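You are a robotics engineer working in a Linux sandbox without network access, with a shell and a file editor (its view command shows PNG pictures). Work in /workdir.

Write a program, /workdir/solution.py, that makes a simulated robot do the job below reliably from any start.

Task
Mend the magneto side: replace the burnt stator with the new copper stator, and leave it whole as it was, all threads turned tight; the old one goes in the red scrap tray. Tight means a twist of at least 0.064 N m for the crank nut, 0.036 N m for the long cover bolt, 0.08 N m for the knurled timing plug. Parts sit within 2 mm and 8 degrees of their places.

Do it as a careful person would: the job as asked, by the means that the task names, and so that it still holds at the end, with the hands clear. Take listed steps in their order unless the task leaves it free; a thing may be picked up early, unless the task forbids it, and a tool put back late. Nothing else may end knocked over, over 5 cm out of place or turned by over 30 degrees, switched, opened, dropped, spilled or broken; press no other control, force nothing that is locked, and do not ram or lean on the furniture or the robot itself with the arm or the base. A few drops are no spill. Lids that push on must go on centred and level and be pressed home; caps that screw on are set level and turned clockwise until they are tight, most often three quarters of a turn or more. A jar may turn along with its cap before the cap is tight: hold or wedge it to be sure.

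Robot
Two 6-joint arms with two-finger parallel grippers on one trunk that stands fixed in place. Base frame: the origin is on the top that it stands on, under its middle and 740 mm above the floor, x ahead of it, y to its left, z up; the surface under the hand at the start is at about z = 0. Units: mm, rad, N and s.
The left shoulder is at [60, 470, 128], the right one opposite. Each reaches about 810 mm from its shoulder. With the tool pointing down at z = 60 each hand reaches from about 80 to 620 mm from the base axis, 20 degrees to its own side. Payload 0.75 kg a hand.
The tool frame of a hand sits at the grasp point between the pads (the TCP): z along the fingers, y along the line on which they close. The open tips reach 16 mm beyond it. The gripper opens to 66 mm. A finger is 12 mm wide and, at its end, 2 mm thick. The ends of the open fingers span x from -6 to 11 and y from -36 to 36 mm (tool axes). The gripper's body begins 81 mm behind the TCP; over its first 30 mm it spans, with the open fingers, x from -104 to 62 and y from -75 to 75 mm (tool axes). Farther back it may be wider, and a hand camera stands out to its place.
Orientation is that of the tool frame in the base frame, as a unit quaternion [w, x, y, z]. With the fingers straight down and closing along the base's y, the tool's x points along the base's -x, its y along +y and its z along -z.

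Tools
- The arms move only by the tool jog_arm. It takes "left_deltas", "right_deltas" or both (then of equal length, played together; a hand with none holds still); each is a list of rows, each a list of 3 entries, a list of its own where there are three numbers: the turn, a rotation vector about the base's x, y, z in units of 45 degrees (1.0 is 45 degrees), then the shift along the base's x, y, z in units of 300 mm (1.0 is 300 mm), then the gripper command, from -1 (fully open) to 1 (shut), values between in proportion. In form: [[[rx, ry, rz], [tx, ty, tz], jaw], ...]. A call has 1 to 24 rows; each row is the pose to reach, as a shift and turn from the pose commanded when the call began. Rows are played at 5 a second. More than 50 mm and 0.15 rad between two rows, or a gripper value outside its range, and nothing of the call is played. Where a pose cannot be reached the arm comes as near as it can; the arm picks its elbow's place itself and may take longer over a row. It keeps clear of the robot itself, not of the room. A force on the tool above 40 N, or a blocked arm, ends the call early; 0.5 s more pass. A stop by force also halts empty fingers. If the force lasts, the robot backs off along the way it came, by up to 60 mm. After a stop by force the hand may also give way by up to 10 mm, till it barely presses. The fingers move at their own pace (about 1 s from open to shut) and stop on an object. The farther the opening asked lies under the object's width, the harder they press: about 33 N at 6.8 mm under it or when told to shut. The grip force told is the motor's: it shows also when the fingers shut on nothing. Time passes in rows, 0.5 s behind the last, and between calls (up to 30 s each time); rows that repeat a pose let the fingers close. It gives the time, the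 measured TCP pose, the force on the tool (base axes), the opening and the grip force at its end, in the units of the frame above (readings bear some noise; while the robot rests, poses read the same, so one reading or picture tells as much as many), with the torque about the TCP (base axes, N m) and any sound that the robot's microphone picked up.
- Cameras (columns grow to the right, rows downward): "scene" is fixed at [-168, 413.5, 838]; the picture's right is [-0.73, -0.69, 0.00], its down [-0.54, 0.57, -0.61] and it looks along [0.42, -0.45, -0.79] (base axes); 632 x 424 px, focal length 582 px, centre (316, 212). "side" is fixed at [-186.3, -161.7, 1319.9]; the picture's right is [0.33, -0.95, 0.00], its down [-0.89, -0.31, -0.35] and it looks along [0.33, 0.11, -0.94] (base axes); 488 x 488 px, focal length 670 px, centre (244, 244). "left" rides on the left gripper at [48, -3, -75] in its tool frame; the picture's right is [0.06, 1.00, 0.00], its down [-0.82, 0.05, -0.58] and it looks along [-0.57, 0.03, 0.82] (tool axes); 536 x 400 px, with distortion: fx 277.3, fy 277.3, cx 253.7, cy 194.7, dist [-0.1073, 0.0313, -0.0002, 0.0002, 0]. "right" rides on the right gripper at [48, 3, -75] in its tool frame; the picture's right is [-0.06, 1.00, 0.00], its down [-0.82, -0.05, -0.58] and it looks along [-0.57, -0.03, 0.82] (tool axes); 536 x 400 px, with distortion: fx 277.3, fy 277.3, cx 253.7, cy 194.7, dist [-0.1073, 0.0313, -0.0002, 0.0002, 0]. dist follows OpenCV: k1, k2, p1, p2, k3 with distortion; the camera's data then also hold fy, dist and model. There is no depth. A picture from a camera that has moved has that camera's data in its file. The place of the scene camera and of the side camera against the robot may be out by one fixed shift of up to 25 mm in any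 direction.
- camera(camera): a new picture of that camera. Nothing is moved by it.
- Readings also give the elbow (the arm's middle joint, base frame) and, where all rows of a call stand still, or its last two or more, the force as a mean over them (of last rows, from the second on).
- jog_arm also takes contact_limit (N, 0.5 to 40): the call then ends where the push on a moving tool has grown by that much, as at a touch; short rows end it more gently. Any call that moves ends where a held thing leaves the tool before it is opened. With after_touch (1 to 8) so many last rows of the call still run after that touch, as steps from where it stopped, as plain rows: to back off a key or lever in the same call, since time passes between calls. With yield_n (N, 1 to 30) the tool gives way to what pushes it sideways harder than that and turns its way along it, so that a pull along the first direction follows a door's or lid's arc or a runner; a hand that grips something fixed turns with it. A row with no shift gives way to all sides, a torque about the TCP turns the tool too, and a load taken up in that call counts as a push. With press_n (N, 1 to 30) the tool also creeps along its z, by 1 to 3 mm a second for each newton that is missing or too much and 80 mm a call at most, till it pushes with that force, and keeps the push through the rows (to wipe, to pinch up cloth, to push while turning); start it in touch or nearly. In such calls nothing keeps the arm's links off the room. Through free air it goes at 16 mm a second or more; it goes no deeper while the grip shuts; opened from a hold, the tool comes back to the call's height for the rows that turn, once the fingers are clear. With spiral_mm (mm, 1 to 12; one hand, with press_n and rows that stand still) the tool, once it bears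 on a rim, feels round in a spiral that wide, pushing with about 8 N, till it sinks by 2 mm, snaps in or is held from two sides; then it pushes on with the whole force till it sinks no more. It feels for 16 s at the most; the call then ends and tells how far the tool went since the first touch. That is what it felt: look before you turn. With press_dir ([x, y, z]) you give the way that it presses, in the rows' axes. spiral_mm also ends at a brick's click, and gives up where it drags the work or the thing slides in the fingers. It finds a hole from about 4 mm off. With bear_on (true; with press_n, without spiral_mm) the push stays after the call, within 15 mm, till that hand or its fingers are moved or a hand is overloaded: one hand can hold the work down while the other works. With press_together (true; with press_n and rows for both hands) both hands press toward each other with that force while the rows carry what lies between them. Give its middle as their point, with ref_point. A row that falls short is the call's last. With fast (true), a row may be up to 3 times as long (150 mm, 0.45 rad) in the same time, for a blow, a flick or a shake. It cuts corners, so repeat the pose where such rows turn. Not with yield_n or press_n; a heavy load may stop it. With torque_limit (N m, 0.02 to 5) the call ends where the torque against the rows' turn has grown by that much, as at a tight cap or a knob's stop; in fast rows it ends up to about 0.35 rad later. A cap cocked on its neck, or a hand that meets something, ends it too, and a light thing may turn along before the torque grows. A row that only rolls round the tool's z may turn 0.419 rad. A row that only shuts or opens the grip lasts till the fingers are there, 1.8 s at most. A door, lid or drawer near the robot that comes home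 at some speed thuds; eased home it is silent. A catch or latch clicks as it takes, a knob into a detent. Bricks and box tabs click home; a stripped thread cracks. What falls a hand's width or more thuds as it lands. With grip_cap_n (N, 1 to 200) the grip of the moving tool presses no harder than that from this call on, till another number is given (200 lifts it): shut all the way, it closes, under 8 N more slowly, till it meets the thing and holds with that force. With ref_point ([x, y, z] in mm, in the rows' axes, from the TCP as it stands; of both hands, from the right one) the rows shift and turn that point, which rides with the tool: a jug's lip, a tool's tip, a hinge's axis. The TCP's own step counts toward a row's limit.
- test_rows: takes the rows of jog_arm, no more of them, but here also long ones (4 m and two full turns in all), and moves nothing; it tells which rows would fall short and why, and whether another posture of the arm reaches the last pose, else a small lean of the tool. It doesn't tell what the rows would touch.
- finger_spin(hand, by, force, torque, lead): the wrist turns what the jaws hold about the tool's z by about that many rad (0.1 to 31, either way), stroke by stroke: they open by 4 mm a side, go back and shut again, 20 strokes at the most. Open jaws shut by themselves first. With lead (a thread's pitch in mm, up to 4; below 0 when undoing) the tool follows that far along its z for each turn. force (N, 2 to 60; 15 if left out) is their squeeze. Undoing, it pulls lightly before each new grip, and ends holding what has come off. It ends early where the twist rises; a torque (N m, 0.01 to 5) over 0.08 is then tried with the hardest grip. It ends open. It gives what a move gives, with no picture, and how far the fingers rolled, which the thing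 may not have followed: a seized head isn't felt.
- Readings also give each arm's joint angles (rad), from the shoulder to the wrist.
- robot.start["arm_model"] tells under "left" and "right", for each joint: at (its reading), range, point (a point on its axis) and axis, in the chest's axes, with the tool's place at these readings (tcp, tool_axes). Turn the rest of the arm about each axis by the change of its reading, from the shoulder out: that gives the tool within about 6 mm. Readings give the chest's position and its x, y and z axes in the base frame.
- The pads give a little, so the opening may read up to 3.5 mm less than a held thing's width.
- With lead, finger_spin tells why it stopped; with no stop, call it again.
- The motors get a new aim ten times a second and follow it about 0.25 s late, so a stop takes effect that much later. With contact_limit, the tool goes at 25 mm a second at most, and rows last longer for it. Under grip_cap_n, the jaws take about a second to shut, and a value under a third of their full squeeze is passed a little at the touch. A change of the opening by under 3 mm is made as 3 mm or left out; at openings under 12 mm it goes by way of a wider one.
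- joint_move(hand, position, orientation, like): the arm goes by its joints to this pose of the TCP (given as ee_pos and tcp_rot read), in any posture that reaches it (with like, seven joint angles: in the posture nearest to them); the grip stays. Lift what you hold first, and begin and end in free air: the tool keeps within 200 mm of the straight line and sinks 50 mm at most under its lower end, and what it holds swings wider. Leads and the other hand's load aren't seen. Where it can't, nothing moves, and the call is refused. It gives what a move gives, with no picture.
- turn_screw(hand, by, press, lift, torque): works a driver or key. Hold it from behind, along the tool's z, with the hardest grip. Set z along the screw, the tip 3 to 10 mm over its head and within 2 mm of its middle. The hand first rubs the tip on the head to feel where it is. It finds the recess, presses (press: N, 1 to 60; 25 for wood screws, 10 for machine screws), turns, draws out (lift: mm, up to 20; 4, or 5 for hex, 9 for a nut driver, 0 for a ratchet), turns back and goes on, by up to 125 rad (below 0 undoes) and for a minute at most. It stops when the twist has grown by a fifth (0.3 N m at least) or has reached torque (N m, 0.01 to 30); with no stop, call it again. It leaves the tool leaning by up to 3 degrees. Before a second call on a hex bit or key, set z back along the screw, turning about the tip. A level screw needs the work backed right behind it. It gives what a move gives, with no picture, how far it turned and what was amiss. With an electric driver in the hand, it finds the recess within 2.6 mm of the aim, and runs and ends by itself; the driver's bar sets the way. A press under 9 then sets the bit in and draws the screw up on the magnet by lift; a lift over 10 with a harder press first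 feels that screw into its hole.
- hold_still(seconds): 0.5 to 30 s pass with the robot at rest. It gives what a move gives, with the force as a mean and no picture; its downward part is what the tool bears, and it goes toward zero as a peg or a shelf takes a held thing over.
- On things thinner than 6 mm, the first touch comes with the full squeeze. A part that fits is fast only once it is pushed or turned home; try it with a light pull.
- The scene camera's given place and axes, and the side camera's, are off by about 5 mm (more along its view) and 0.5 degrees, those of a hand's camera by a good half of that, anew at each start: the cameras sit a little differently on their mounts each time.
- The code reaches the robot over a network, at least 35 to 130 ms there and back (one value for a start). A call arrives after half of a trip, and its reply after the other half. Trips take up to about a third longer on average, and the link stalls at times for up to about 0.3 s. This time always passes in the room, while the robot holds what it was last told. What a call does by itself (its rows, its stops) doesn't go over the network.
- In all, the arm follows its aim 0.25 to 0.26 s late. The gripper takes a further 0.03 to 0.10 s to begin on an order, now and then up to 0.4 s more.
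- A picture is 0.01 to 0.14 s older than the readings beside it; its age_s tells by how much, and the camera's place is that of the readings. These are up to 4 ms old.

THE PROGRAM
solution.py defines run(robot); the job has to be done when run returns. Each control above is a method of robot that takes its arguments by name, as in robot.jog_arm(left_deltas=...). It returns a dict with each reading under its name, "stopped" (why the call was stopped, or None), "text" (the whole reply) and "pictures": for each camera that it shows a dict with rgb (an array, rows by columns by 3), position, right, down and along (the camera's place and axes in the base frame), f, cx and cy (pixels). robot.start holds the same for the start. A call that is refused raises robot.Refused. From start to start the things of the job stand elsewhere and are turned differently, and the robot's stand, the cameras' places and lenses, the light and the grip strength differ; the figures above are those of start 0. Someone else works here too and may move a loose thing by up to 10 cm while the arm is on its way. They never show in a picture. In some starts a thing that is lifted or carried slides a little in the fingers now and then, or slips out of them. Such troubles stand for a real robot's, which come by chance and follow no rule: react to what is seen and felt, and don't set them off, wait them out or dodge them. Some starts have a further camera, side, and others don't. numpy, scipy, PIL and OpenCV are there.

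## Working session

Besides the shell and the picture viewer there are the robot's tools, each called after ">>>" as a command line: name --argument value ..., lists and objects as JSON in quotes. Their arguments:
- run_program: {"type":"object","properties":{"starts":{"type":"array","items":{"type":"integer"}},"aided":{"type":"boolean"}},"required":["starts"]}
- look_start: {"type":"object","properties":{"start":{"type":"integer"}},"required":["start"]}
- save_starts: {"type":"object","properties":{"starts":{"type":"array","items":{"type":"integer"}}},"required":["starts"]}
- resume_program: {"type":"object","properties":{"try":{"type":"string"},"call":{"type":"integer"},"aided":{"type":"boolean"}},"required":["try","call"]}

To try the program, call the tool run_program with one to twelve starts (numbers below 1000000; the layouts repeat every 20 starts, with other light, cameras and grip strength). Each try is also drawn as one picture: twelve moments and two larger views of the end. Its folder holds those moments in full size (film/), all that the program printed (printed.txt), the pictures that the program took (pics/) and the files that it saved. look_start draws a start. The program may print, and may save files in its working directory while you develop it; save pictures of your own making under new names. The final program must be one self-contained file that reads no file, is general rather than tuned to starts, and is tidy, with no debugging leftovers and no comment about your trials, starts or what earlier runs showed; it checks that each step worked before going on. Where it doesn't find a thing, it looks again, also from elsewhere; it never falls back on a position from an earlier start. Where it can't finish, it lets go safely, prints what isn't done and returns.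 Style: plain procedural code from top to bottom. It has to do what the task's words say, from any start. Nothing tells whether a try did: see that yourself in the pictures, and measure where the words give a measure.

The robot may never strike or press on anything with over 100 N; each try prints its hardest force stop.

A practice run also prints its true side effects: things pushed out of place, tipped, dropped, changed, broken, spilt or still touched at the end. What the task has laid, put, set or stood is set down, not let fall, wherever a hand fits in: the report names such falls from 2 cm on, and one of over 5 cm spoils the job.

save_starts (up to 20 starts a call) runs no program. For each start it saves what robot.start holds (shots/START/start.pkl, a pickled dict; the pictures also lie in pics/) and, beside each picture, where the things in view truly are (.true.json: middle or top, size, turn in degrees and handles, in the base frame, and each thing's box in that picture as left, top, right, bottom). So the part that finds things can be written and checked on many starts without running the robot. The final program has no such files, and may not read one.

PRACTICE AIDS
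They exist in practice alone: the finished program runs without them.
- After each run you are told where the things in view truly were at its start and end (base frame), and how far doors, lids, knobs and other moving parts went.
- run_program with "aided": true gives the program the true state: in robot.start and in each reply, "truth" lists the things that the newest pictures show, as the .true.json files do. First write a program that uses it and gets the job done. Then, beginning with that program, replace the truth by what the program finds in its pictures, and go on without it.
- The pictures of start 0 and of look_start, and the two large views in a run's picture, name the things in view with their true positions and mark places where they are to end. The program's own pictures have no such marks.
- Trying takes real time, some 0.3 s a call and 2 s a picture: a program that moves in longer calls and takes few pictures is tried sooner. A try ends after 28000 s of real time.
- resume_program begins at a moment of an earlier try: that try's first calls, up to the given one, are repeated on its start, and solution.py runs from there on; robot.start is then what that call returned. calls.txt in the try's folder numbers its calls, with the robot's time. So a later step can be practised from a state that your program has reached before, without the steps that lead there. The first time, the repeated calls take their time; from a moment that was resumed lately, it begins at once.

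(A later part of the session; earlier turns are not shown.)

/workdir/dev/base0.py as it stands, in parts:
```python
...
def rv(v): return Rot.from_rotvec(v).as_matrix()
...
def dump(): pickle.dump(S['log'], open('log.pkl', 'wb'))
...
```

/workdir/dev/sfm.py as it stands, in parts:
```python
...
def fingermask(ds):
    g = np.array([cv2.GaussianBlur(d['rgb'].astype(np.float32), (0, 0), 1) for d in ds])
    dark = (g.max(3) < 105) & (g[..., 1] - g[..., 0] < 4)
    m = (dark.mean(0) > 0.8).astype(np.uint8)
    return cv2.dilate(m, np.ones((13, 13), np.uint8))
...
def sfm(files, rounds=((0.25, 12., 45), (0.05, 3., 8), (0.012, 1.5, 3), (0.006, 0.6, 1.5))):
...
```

View /tmp/m0.png

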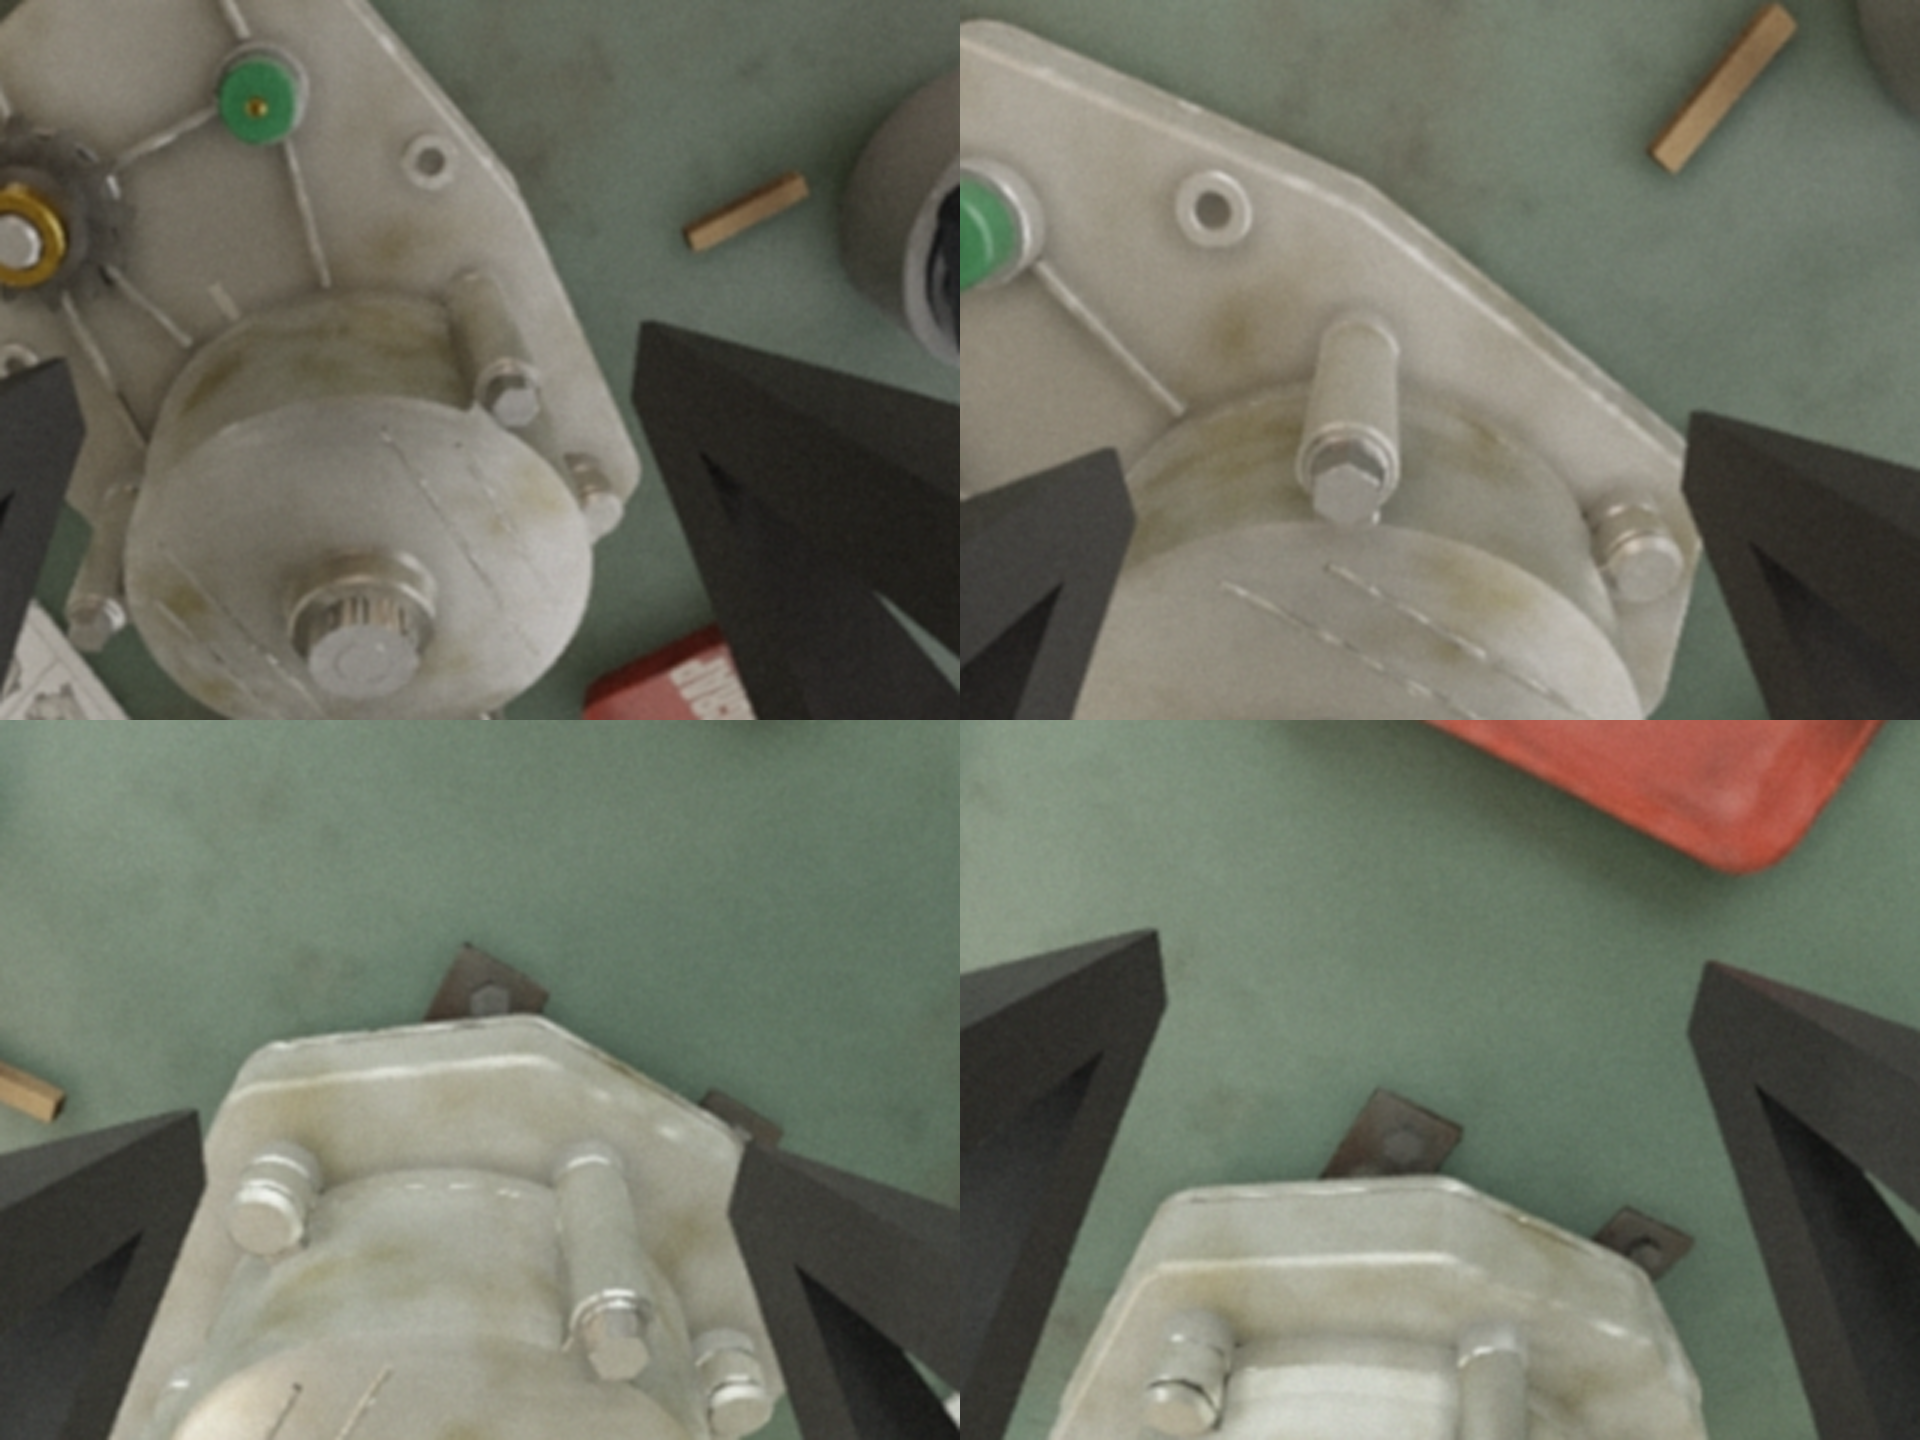

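```bash
cd /workdir; export OMP_NUM_THREADS=1 OPENBLAS_NUM_THREADS=1; cat > dev/vis0.py <<'EOF'
__name__ = 'x'
exec(open('/workdir/dev/sfm.py').read())
def proj(d, R, t, P):
    Q = (np.atleast_2d(P) - t) @ R; x = Q[:, :2] / Q[:, 2:]
    k = d.get('dist', np.zeros(5)); r2 = (x ** 2).sum(1, keepdims=True)
    xy = x[:, :1] * x[:, 1:]
    x = x * (1 + k[0] * r2 + k[1] * r2 * r2) + 2 * xy * [k[2], k[3]] + (r2 + 2 * x * x) * [k[3], k[2]]
    return x * [d['f'], d.get('fy', d['f'])] + [d['cx'], d['cy']]
def samp(im, uv):
    sh = uv.shape[:-1]; m = uv.reshape(-1, 2).astype(np.float32); n = len(m); W = 1000
    m = np.pad(m, ((0, -n % W), (0, 0))).reshape(-1, W, 2)
    o = cv2.remap(im, m, None, cv2.INTER_CUBIC if im.dtype != np.uint8 or im.ndim == 3 else cv2.INTER_NEAREST, borderMode=cv2.BORDER_CONSTANT)
    return o.reshape((-1,) + im.shape[2:])[:n].reshape(sh + im.shape[2:])
def rect(d, R, t, z, box, s, im=None):
    xs = np.arange(box[0], box[1], 1 / s); ys = np.arange(box[3], box[2], -1 / s)
    X, Y = np.meshgrid(xs, ys); P = np.stack([X, Y, X * 0 + z], -1)
    return samp(d['rgb'][:, :, ::-1].copy() if im is None else im, proj(d, R, t, P.reshape(-1, 3)).reshape(X.shape + (2,)))
def grid(im, box, s, step=10):
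    im = im.copy()
    for x in np.arange(np.ceil(box[0] / step) * step, box[1], step):
        u = int(round((x - box[0]) * s))
        for y in np.arange(np.ceil(box[2] / step) * step, box[3], step):
            v = int(round((box[3] - y) * s)); cv2.circle(im, (u, v), 1, (0, 0, 255), -1)
        if round(x / step) % 2 == 0: cv2.putText(im, '%g' % x, (u - 10, 12), 0, 0.4, (0, 255, 255), 1)
    for y in np.arange(np.ceil(box[2] / step) * step, box[3], step):
        if round(y / step) % 2 == 0: cv2.putText(im, '%g' % y, (0, int((box[3] - y) * s) + 4), 0, 0.4, (0, 255, 255), 1)
    return im
def circ(c, r, n=40, a0=0, a1=360):
    a = np.radians(np.linspace(a0, a1, n, endpoint=False)); return np.c_[c[0] + r * np.cos(a), c[1] + r * np.sin(a), c[2] + 0 * a]
EOF
cat > /tmp/t.py <<'EOF'
exec(open('/workdir/dev/vis0.py').read())
G={16:([0.85,1.74,-0.95],[-4,7.4,4],0.6,(245,60)),2:([-0.17,1.13,-1.08],[-2,-2.2,2.9],-1.7,(195,10)),10:([1.4,0.84,0.37],[-3.7,3.9,7],-1.8,(245,-40)),3:([-0.22,-0.7,-0.12],[0,-1.6,5.6],0,(245,60))}
out={}
for s,(w,dt,sc,E) in G.items():
    files,Rs,ts,X,n,(ci,pi,x,e)=pickle.load(open(f'/tmp/s{s}.pkl','rb'))
    g=rv(np.radians(w)); f=lambda P:(P-[220,0,150])@g.T*(1+sc/100)+[220,0,150]+dt-np.r_[E,0]
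    Rs=g@Rs; ts=f(ts); X=f(X)
    good=np.bincount(pi[e<0.8],minlength=len(X))>=4
    P=X[good&(np.abs(X[:,2])<18)&(X[:,0]<100)&(X[:,0]>-220)&(np.abs(X[:,1])<400)]; w=np.ones(len(P))
    for i in range(20):
        A=np.c_[P[:,0],P[:,1],np.ones(len(P))]; c=np.linalg.lstsq(A*w[:,None],P[:,2]*w,rcond=None)[0]; r=P[:,2]-A@c; w=1/(1+r**2)**.7
    print(s,len(P),np.degrees(c[:2]),c[2],np.median(np.abs(r)))
    g=rv([-c[1],c[0],0]); Rs=g@Rs; ts=(ts-[0,0,c[2]])@g.T; X=(X-[0,0,c[2]])@g.T
    out[s]=(files,Rs,ts,X,n,P)
pickle.dump(out,open('/tmp/reg0.pkl','wb'))
files,Rs,ts,X,n,P=out[2]
ims=[]; box=(-130,130,-200,130)
for nm in ('l020','r020'):
    k=[i for i,f in enumerate(files) if nm in f][0]; d=pickle.load(open(files[k],'rb'))
    ims.append(grid(rect(d,Rs[k],ts[k],50,box,3.5),box,3.5))
cv2.imwrite('/tmp/m0.png',np.hstack(ims))
EOF
python3 /tmp/t.py
```

```text
16 121 [0.99 0.16] 6.7772016107125745 0.9700280387434139
2 128 [-0.5  -0.25] 9.599866760492713 1.2621849604555138
10 68 [ 1.27 -0.19] 13.32820950975873 1.7327624357578104
3 88 [-0.07 -1.02] 10.227893391081764 0.9295372288729817
```

View /tmp/m0.png

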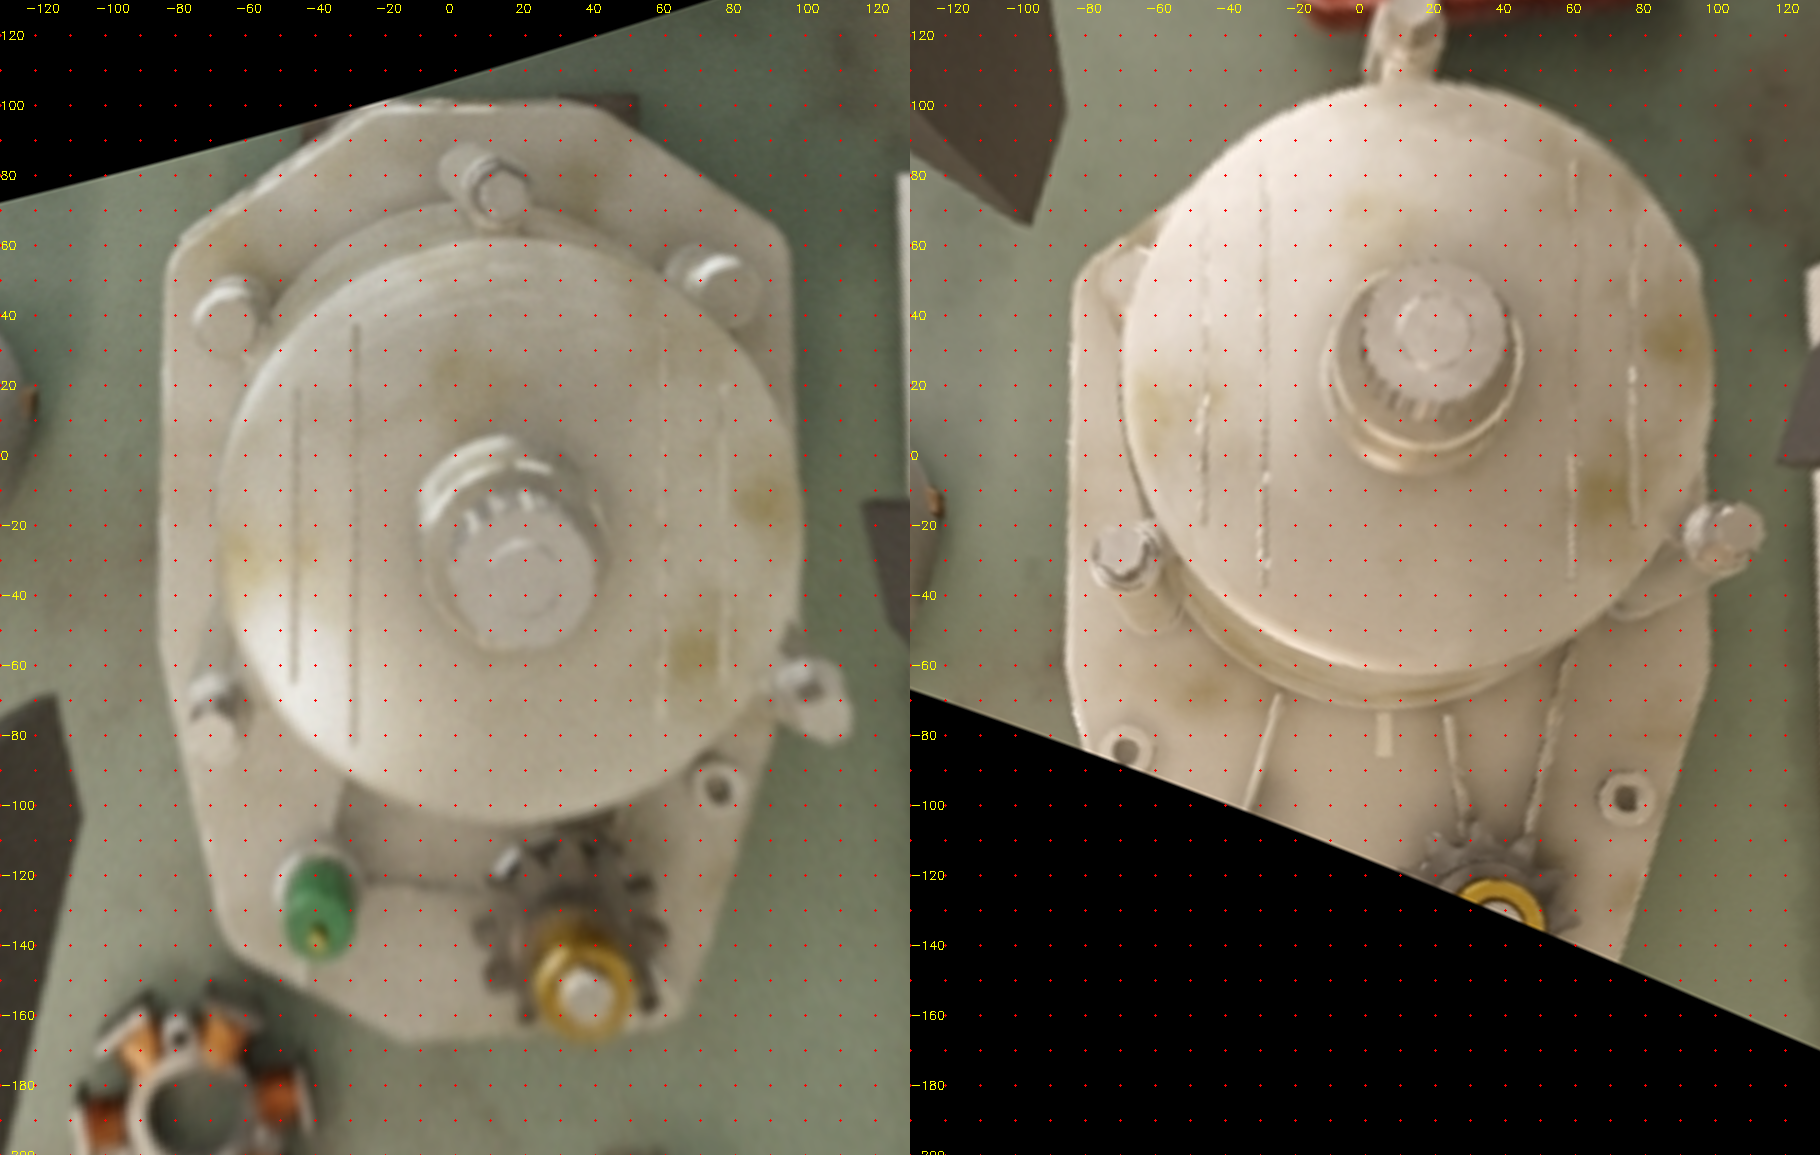

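```bash
cd /workdir; export OMP_NUM_THREADS=1 OPENBLAS_NUM_THREADS=1; cat >> dev/vis0.py <<'EOF'
CH = np.array([[.35, .5, .15], [1.6, -1.6, 0], [.5, .5, -1.]])
def prep(d, sig=0.7):
    g = np.sqrt(d['rgb'].astype(np.float32) / 255) if 0 else d['rgb'].astype(np.float32) / 255
    g = cv2.GaussianBlur(g, (0, 0), sig)
    return (g @ CH.T.astype(np.float32))
def find_edges(d, im, mask, R, t, P, N, sign, reach, thr=0.008):
    uv = proj(d, R, t, P); T = np.cross([0, 0, 1.], N) if N.shape[1] == 3 else N[:, 3:]
    tv = proj(d, R, t, P + 0.1 * T) - uv; tv /= np.linalg.norm(tv, axis=1)[:, None]
    n = tv[:, ::-1] * [1, -1]; n *= np.sign(((proj(d, R, t, P + 0.1 * N[:, :3]) - uv) * n).sum(1))[:, None]
    s = np.arange(-reach - 1, reach + 1.01, 0.5)
    pts = uv[:, None, None] + s[None, :, None, None] * n[:, None, None] + np.array([-1.2, 0, 1.2])[None, None, :, None] * tv[:, None, None]
    pr = samp(im, pts).mean(2); g = pr[:, 2:] - pr[:, :-2]; s = s[1:-1]
    m = np.linalg.norm(g, axis=2); sg = np.einsum('nsc,nc->ns', g, sign)
    has = np.abs(sign).sum(1) > 0
    m = np.where(has[:, None], np.maximum(0, -sg), m)
    pk = (m[:, 1:-1] > m[:, :-2]) & (m[:, 1:-1] >= m[:, 2:])
    sc = pk * m[:, 1:-1] / (1 + (s[1:-1] / reach) ** 2)
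    k = sc.argmax(1) + 1; i = np.arange(len(P)); a, b, c = m[i, k - 1], m[i, k], m[i, k + 1]
    off = s[k] + 0.25 * (a - c) / np.minimum(a - 2 * b + c, -1e-9)
    H, W = im.shape[:2]; e = uv + off[:, None] * n
    ok = (sc.max(1) > 0) & (b > thr) & (e[:, 0] > 4) & (e[:, 0] < W - 5) & (e[:, 1] > 4) & (e[:, 1] < H - 5) & (samp(mask, e) == 0) & (samp(mask, uv) == 0) & (((P - t) @ R)[:, 2] > 30)
    Q = (P - t) @ R; ok &= np.hypot(Q[:, 0], Q[:, 1]) < 1.6 * Q[:, 2]
    return e, n, ok, b
def hidden(P, t, cyl):
    h = np.zeros(len(P), bool)
    for (x, y, r, z0, z1) in cyl:
        dz = t[2] - P[:, 2]; a = np.clip((z0 - P[:, 2]) / dz, 0, 1); b = np.clip((z1 - P[:, 2]) / dz, 0, 1)
        D = t[:2] - P[:, :2]; o = P[:, :2] - [x, y]
        s = np.clip(-(o * D).sum(1) / (D * D).sum(1), a, b)
        h |= (P[:, 2] < z1 - 2) & (np.linalg.norm(o + s[:, None] * D, axis=1) < r)
    return h
EOF
cat > dev/fitcase.py <<'EOF'
exec(open('/workdir/dev/vis0.py').read())
reg=pickle.load(open('/tmp/reg0.pkl','rb'))
BOLT=[80*np.array([np.cos(a),np.sin(a)]) for a in np.radians([92,212,332])]
P0=dict(poly=[-90,57,-91,-58,-72,-140,-20,-168,60,-163,92,-62,91,62,35,100,-30,100],zs=[52,28],cov=[66,117],plug=[14.7,139],bolt=[5.3,124],sw=[-45,-125,9.5,73],col=[25,-132,12.5,86],shaft=[6.5,88],
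        h1=[-74,-84,3.3,55],h2=[69,-97,3.3,55],h3=[50,-150,3.3,55],bp=list(np.ravel(BOLT)))
keys=list(P0); x0=np.concatenate([np.array(P0[k],float) for k in keys]); idx=np.cumsum([0]+[len(P0[k]) for k in keys])
def unpack(x): return {k:x[idx[i]:idx[i+1]] for i,k in enumerate(keys)}
def build(x,t,m0):
    m=unpack(x); P=[];N=[];Sg=[];nm=[]
    def add(p,n,s,name): P.append(p);N.append(n);Sg.append(np.tile(s,(len(p),1)));nm.extend([name]*len(p))
    V=m['poly'].reshape(-1,2); V0=m0['poly'].reshape(-1,2)
    for i in range(9):
        a,b=V[i],V[(i+1)%9]; a0,b0=V0[i],V0[(i+1)%9]; L=np.linalg.norm(b0-a0); n=np.array([b0[1]-a0[1],a0[0]-b0[0]])/L
        s=np.arange(9,L-9,5)/L; face=(t[:2]-a0)@n
        if -8<face<25: continue
        add(np.c_[a+s[:,None]*(b-a),s*0+m['zs'][int(face>0)]],np.tile(np.r_[n,0],(len(s),1)),[0.3,1,0],'bot' if face>0 else 'top')
    def ring(c,r,n,s,name): p=circ([0,0,0],1,n); add(p*r+c,p,s,name)
    ring([0,0,m['cov'][1]],m['cov'][0],60,[0,0,0],'cov'); ring([0,0,m['plug'][1]],m['plug'][0],24,[0,0,0],'plug')
    for b in m['bp'].reshape(3,2): ring([*b,m['bolt'][1]],m['bolt'][0],12,[0,0,0],'bolt')
    ring(m['sw'][[0,1,3]],m['sw'][2],16,[0,-1,0],'sw'); ring(m['col'][[0,1,3]],m['col'][2],20,[0,0,1],'col'); ring([*m['col'][:2],m['shaft'][1]],m['shaft'][0],14,[0.3,0,-1],'shaft')
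    for k in('h1','h2','h3'): ring(m[k][[0,1,3]],m[k][2],10,[-1,0,0],k)
    return np.vstack(P),np.vstack(N),np.vstack(Sg).astype(float),np.array(nm)
CYL=[(0,0,70,52,117),(0,0,22,117,128),(0,0,16,128,139),(25,-132,28,62,72),(25,-132,14,62,88),(-45,-125,11,52,75)]+[(*b,9,52,124) for b in BOLT]+[(-70,42,10,52,75),(66,50,10,52,75)]
views=[]
for si,(s,(files,Rs,ts,X,n,TP)) in enumerate(reg.items()):
    ds=[pickle.load(open(f,'rb')) for f in files]
    masks={c:fingermask([d for d in ds if d['cam']==c]) for c in('left','right')}
    for k,d in enumerate(ds):
        if n[k]>60 and not ('/a0' in files[k] and k%12): views.append((si,d,prep(d),masks[d['cam']],Rs[k],ts[k],files[k]))
def tf(y,R,t): g=rv(y[:3]); return g@R,(g@(t-[0,0,80]))*(1+y[6])+[0,0,80]+y[3:6]
Y=np.zeros((4,7)); x=x0.copy()
# coarse shift per data set
for si in range(4):
    best=[]
    for dx in range(-12,13,2):
        for dy in range(-12,13,2):
          for dz in (-3,0,3,6):
            sc=0
            for v in [v for v in views if v[0]==si][::4]:
                t=v[5]+[dx,dy,dz]
                if (si,id(v)) not in CACHE: P,N,Sg,nm=build(x,v[5],unpack(x)); k=np.isin(nm,['top','bot','sw','col'])&~hidden(P,v[5],CYL); CACHE[si,id(v)]=P[k],N[k],Sg[k]
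                P,N,Sg=CACHE[si,id(v)]
                a=proj(v[1],v[4],t,P-1.5*N); b=proj(v[1],v[4],t,P+1.5*N)
                sc+=np.clip(((samp(v[2],a)-samp(v[2],b))*Sg).sum(1),-.08,.08).sum()
            best.append((sc,dx,dy,dz))
    print(max(best)); Y[si,3:6]=max(best)[1:]
for reach in (6,5,4,3,3,2,2,2):
    m0=unpack(x.copy()); A=[]
    for v in views:
        R,t=tf(Y[v[0]],v[4],v[5]); P,N,Sg,nm=build(x,t,m0)
        e,n,ok,b=find_edges(v[1],v[2],v[3],R,t,P,N,Sg,reach); ok&=~hidden(P,t,CYL)
        far=((P-t)[:,:2]*N[:,:2]).sum(1)/np.linalg.norm(P-t,axis=1)
        ok&=~(np.isin(nm,['sw','col','cov'])&(far<-0.05))
        A.append((t,e,n,ok,nm))
    nx=len(x); H=np.zeros((nx+28,nx+28)); g=np.zeros(nx+28); allr=[];alln=[]
    for v,(t0,e,n,ok,nm) in zip(views,A):
        if ok.sum()<5: continue
        si=v[0]; P=build(x,t0,m0)[0][ok]
        def f(P,y): R,t=tf(y,v[4],v[5]); return ((proj(v[1],R,t,P)-e[ok])*n[ok]).sum(1)
        r=f(P,Y[si]); J=np.zeros((len(r),nx+28))
        for i in range(nx): xx=x.copy(); xx[i]+=1e-3; J[:,i]=(f(build(xx,t0,m0)[0][ok],Y[si])-r)/1e-3
        for i in range(7): y=Y[si].copy(); y[i]+=1e-5; J[:,nx+7*si+i]=(f(P,y)-r)/1e-5
        w=1/(1+(r/(reach/5))**2); H+=J.T@(J*w[:,None]); g+=J.T@(w*r); allr+=list(r); alln+=list(nm[ok])
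    sd=np.full(nx,5.)
    for k,ii in (('plug',[1]),('bolt',[1]),('sw',[0,1]),('col',[0,1,3]),('bp',range(6))): sd[idx[keys.index(k)]+np.array(ii)]=0.03
    H[:nx,:nx]+=np.diag(1/sd**2); g[:nx]+=(x-x0)/sd**2
    dx=-np.linalg.solve(H,g); x+=dx[:nx]; Y+=dx[nx:].reshape(4,7)
    allr=np.array(allr); alln=np.array(alln)
    print(reach,{str(k):(int((alln==k).sum()),round(float(np.median(np.abs(allr[alln==k]))),2)) for k in sorted(set(alln))},flush=True)
for k,v in unpack(x).items(): print(k,v)
print(np.degrees(Y[:,:3]),Y[:,3:6],Y[:,6]*100)
out={}
for si,(s,(files,Rs,ts,X,n,TP)) in enumerate(reg.items()):
    T=[tf(Y[si],R,t) for R,t in zip(Rs,ts)]; TP=np.array([tf(Y[si],np.eye(3),p)[1] for p in TP]); print('table z',np.median(TP[:,2]))
    out[s]=(files,np.array([a for a,b in T]),np.array([b for a,b in T]),n)
pickle.dump(out,open('/workdir/dev/reg1.pkl','wb'))
ims=[]
for v,(t0,e,n,ok,nm) in list(zip(views,A))[3::17][:6]:
    im=cv2.resize(v[1]['rgb'][:,:,::-1],None,fx=2,fy=2,interpolation=cv2.INTER_CUBIC); R,t=tf(Y[v[0]],v[4],v[5])
    for p,o in zip(proj(v[1],R,t,build(x,t0,m0)[0]),ok):
        if np.abs(p).max()<2000: cv2.circle(im,tuple(np.round(p*2+.5).astype(int)),1,(0,0,255) if o else (255,0,0),-1)
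    ims.append(im[:560,50:-50])
cv2.imwrite('/tmp/m0.png',np.vstack([np.hstack(ims[i:i+2]) for i in(0,2,4)]))
EOF
time timeout 550 python3 dev/fitcase.py
```

```text
(np.float64(36.10966358561047), -4, -2, 0)
(np.float64(38.572162432670595), -6, 0, 6)
(np.float64(39.638360225718934), -8, -4, 6)
(np.float64(31.928006670698526), -2, 2, 6)
6 {'bolt': (4501, 1.43), 'bot': (1389, 3.51), 'col': (1267, 1.63), 'cov': (5988, 2.0), 'h1': (729, 1.81), 'h2': (676, 0.95), 'h3': (97, 2.03), 'plug': (3775, 1.49), 'shaft': (1634, 2.17), 'sw': (1025, 1.91), 'top': (5907, 1.03)}
5 {'bolt': (4562, 0.96), 'bot': (1277, 2.94), 'cov': (6064, 1.29), 'h1': (758, 0.77), 'h2': (691, 0.4), 'h3': (83, 1.94), 'plug': (3765, 0.94), 'top': (6023, 0.56)}
4 {'bolt': (4554, 0.65), 'bot': (1165, 2.44), 'col': (1251, 1.01), 'h1': (753, 0.37), 'h2': (674, 0.27), 'h3': (66, 1.38), 'plug': (3729, 0.63), 'shaft': (1597, 1.5), 'sw': (1004, 0.68), 'top': (6006, 0.32)}
3 {'bolt': (4511, 0.53), 'bot': (977, 2.08), 'cov': (5525, 1.11), 'h1': (741, 0.32), 'h2': (661, 0.23), 'h3': (61, 1.01), 'plug': (3648, 0.47), 'shaft': (1583, 0.42), 'top': (6020, 0.28)}
3 {'bolt': (4542, 0.52), 'bot': (1035, 2.14), 'col': (1245, 0.68), 'cov': (5728, 1.03), 'h1': (753, 0.32), 'h2': (667, 0.23), 'h3': (63, 1.07), 'plug': (3671, 0.45), 'shaft': (1597, 0.32), 'sw': (994, 0.43), 'top': (6176, 0.26)}
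2 {'bolt': (4438, 0.45), 'bot': (754, 1.62), 'cov': (5479, 0.77), 'h1': (735, 0.29), 'h2': (659, 0.22), 'h3': (57, 0.9), 'plug': (3544, 0.39), 'shaft': (1574, 0.3), 'top': (6222, 0.24)}
2 {'bolt': (4466, 0.45), 'bot': (748, 1.72), 'col': (1243, 0.54), 'cov': (5678, 0.69), 'h1': (747, 0.3), 'h2': (669, 0.23), 'h3': (55, 0.58), 'plug': (3553, 0.38), 'shaft': (1594, 0.29), 'sw': (990, 0.36), 'top': (6268, 0.22)}
2 {'bolt': (4529, 0.44), 'bot': (763, 1.77), 'h1': (774, 0.31), 'h2': (688, 0.23), 'h3': (55, 0.57), 'plug': (3615, 0.37), 'shaft': (1616, 0.29), 'top': (6225, 0.21)}
poly [ -91.94   55.98  -93.82  -60.22  -73.8  -149.67  -16.25 -179.94   67.31 -153.55   95.8   -60.05   91.76   61.75   29.92  103.14  -31.86   98.56]
zs [48.33 25.04]
cov [ 66. 117.]
plug [ 14.71 138.96]
bolt [  5.2  124.04]
sw [ -45.  -125.     9.5   73. ]
col [  25.01 -132.     12.5    86.  ]
shaft [ 6.91 86.59]
h1 [-75.28 -85.01   3.77  53.66]
h2 [ 69.84 -98.22   3.72  53.64]
h3 [  47.25 -148.18    5.19   55.26]
bp [ -2.8   79.94 -67.86 -42.39  70.63 -37.56]
[[ 0.57 -0.68 -0.76]
 [-0.58  0.58  0.16]
 [-0.4  -0.72 -0.05]
 [-0.62  0.24  0.02]] [[ -5.21  -2.34   3.04]
 [ -6.45   0.     7.21]
 [-10.24  -1.63   8.66]
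 [ -2.02   1.77   6.99]] [-0.01  0.07  0.05 -0.31]
table z 11.079445721128485
table z 13.172133500828027
table z 17.520831150877854
table z 14.27195935692467
real	1m8.526s
user	1m6.533s
sys	0m1.236s
```

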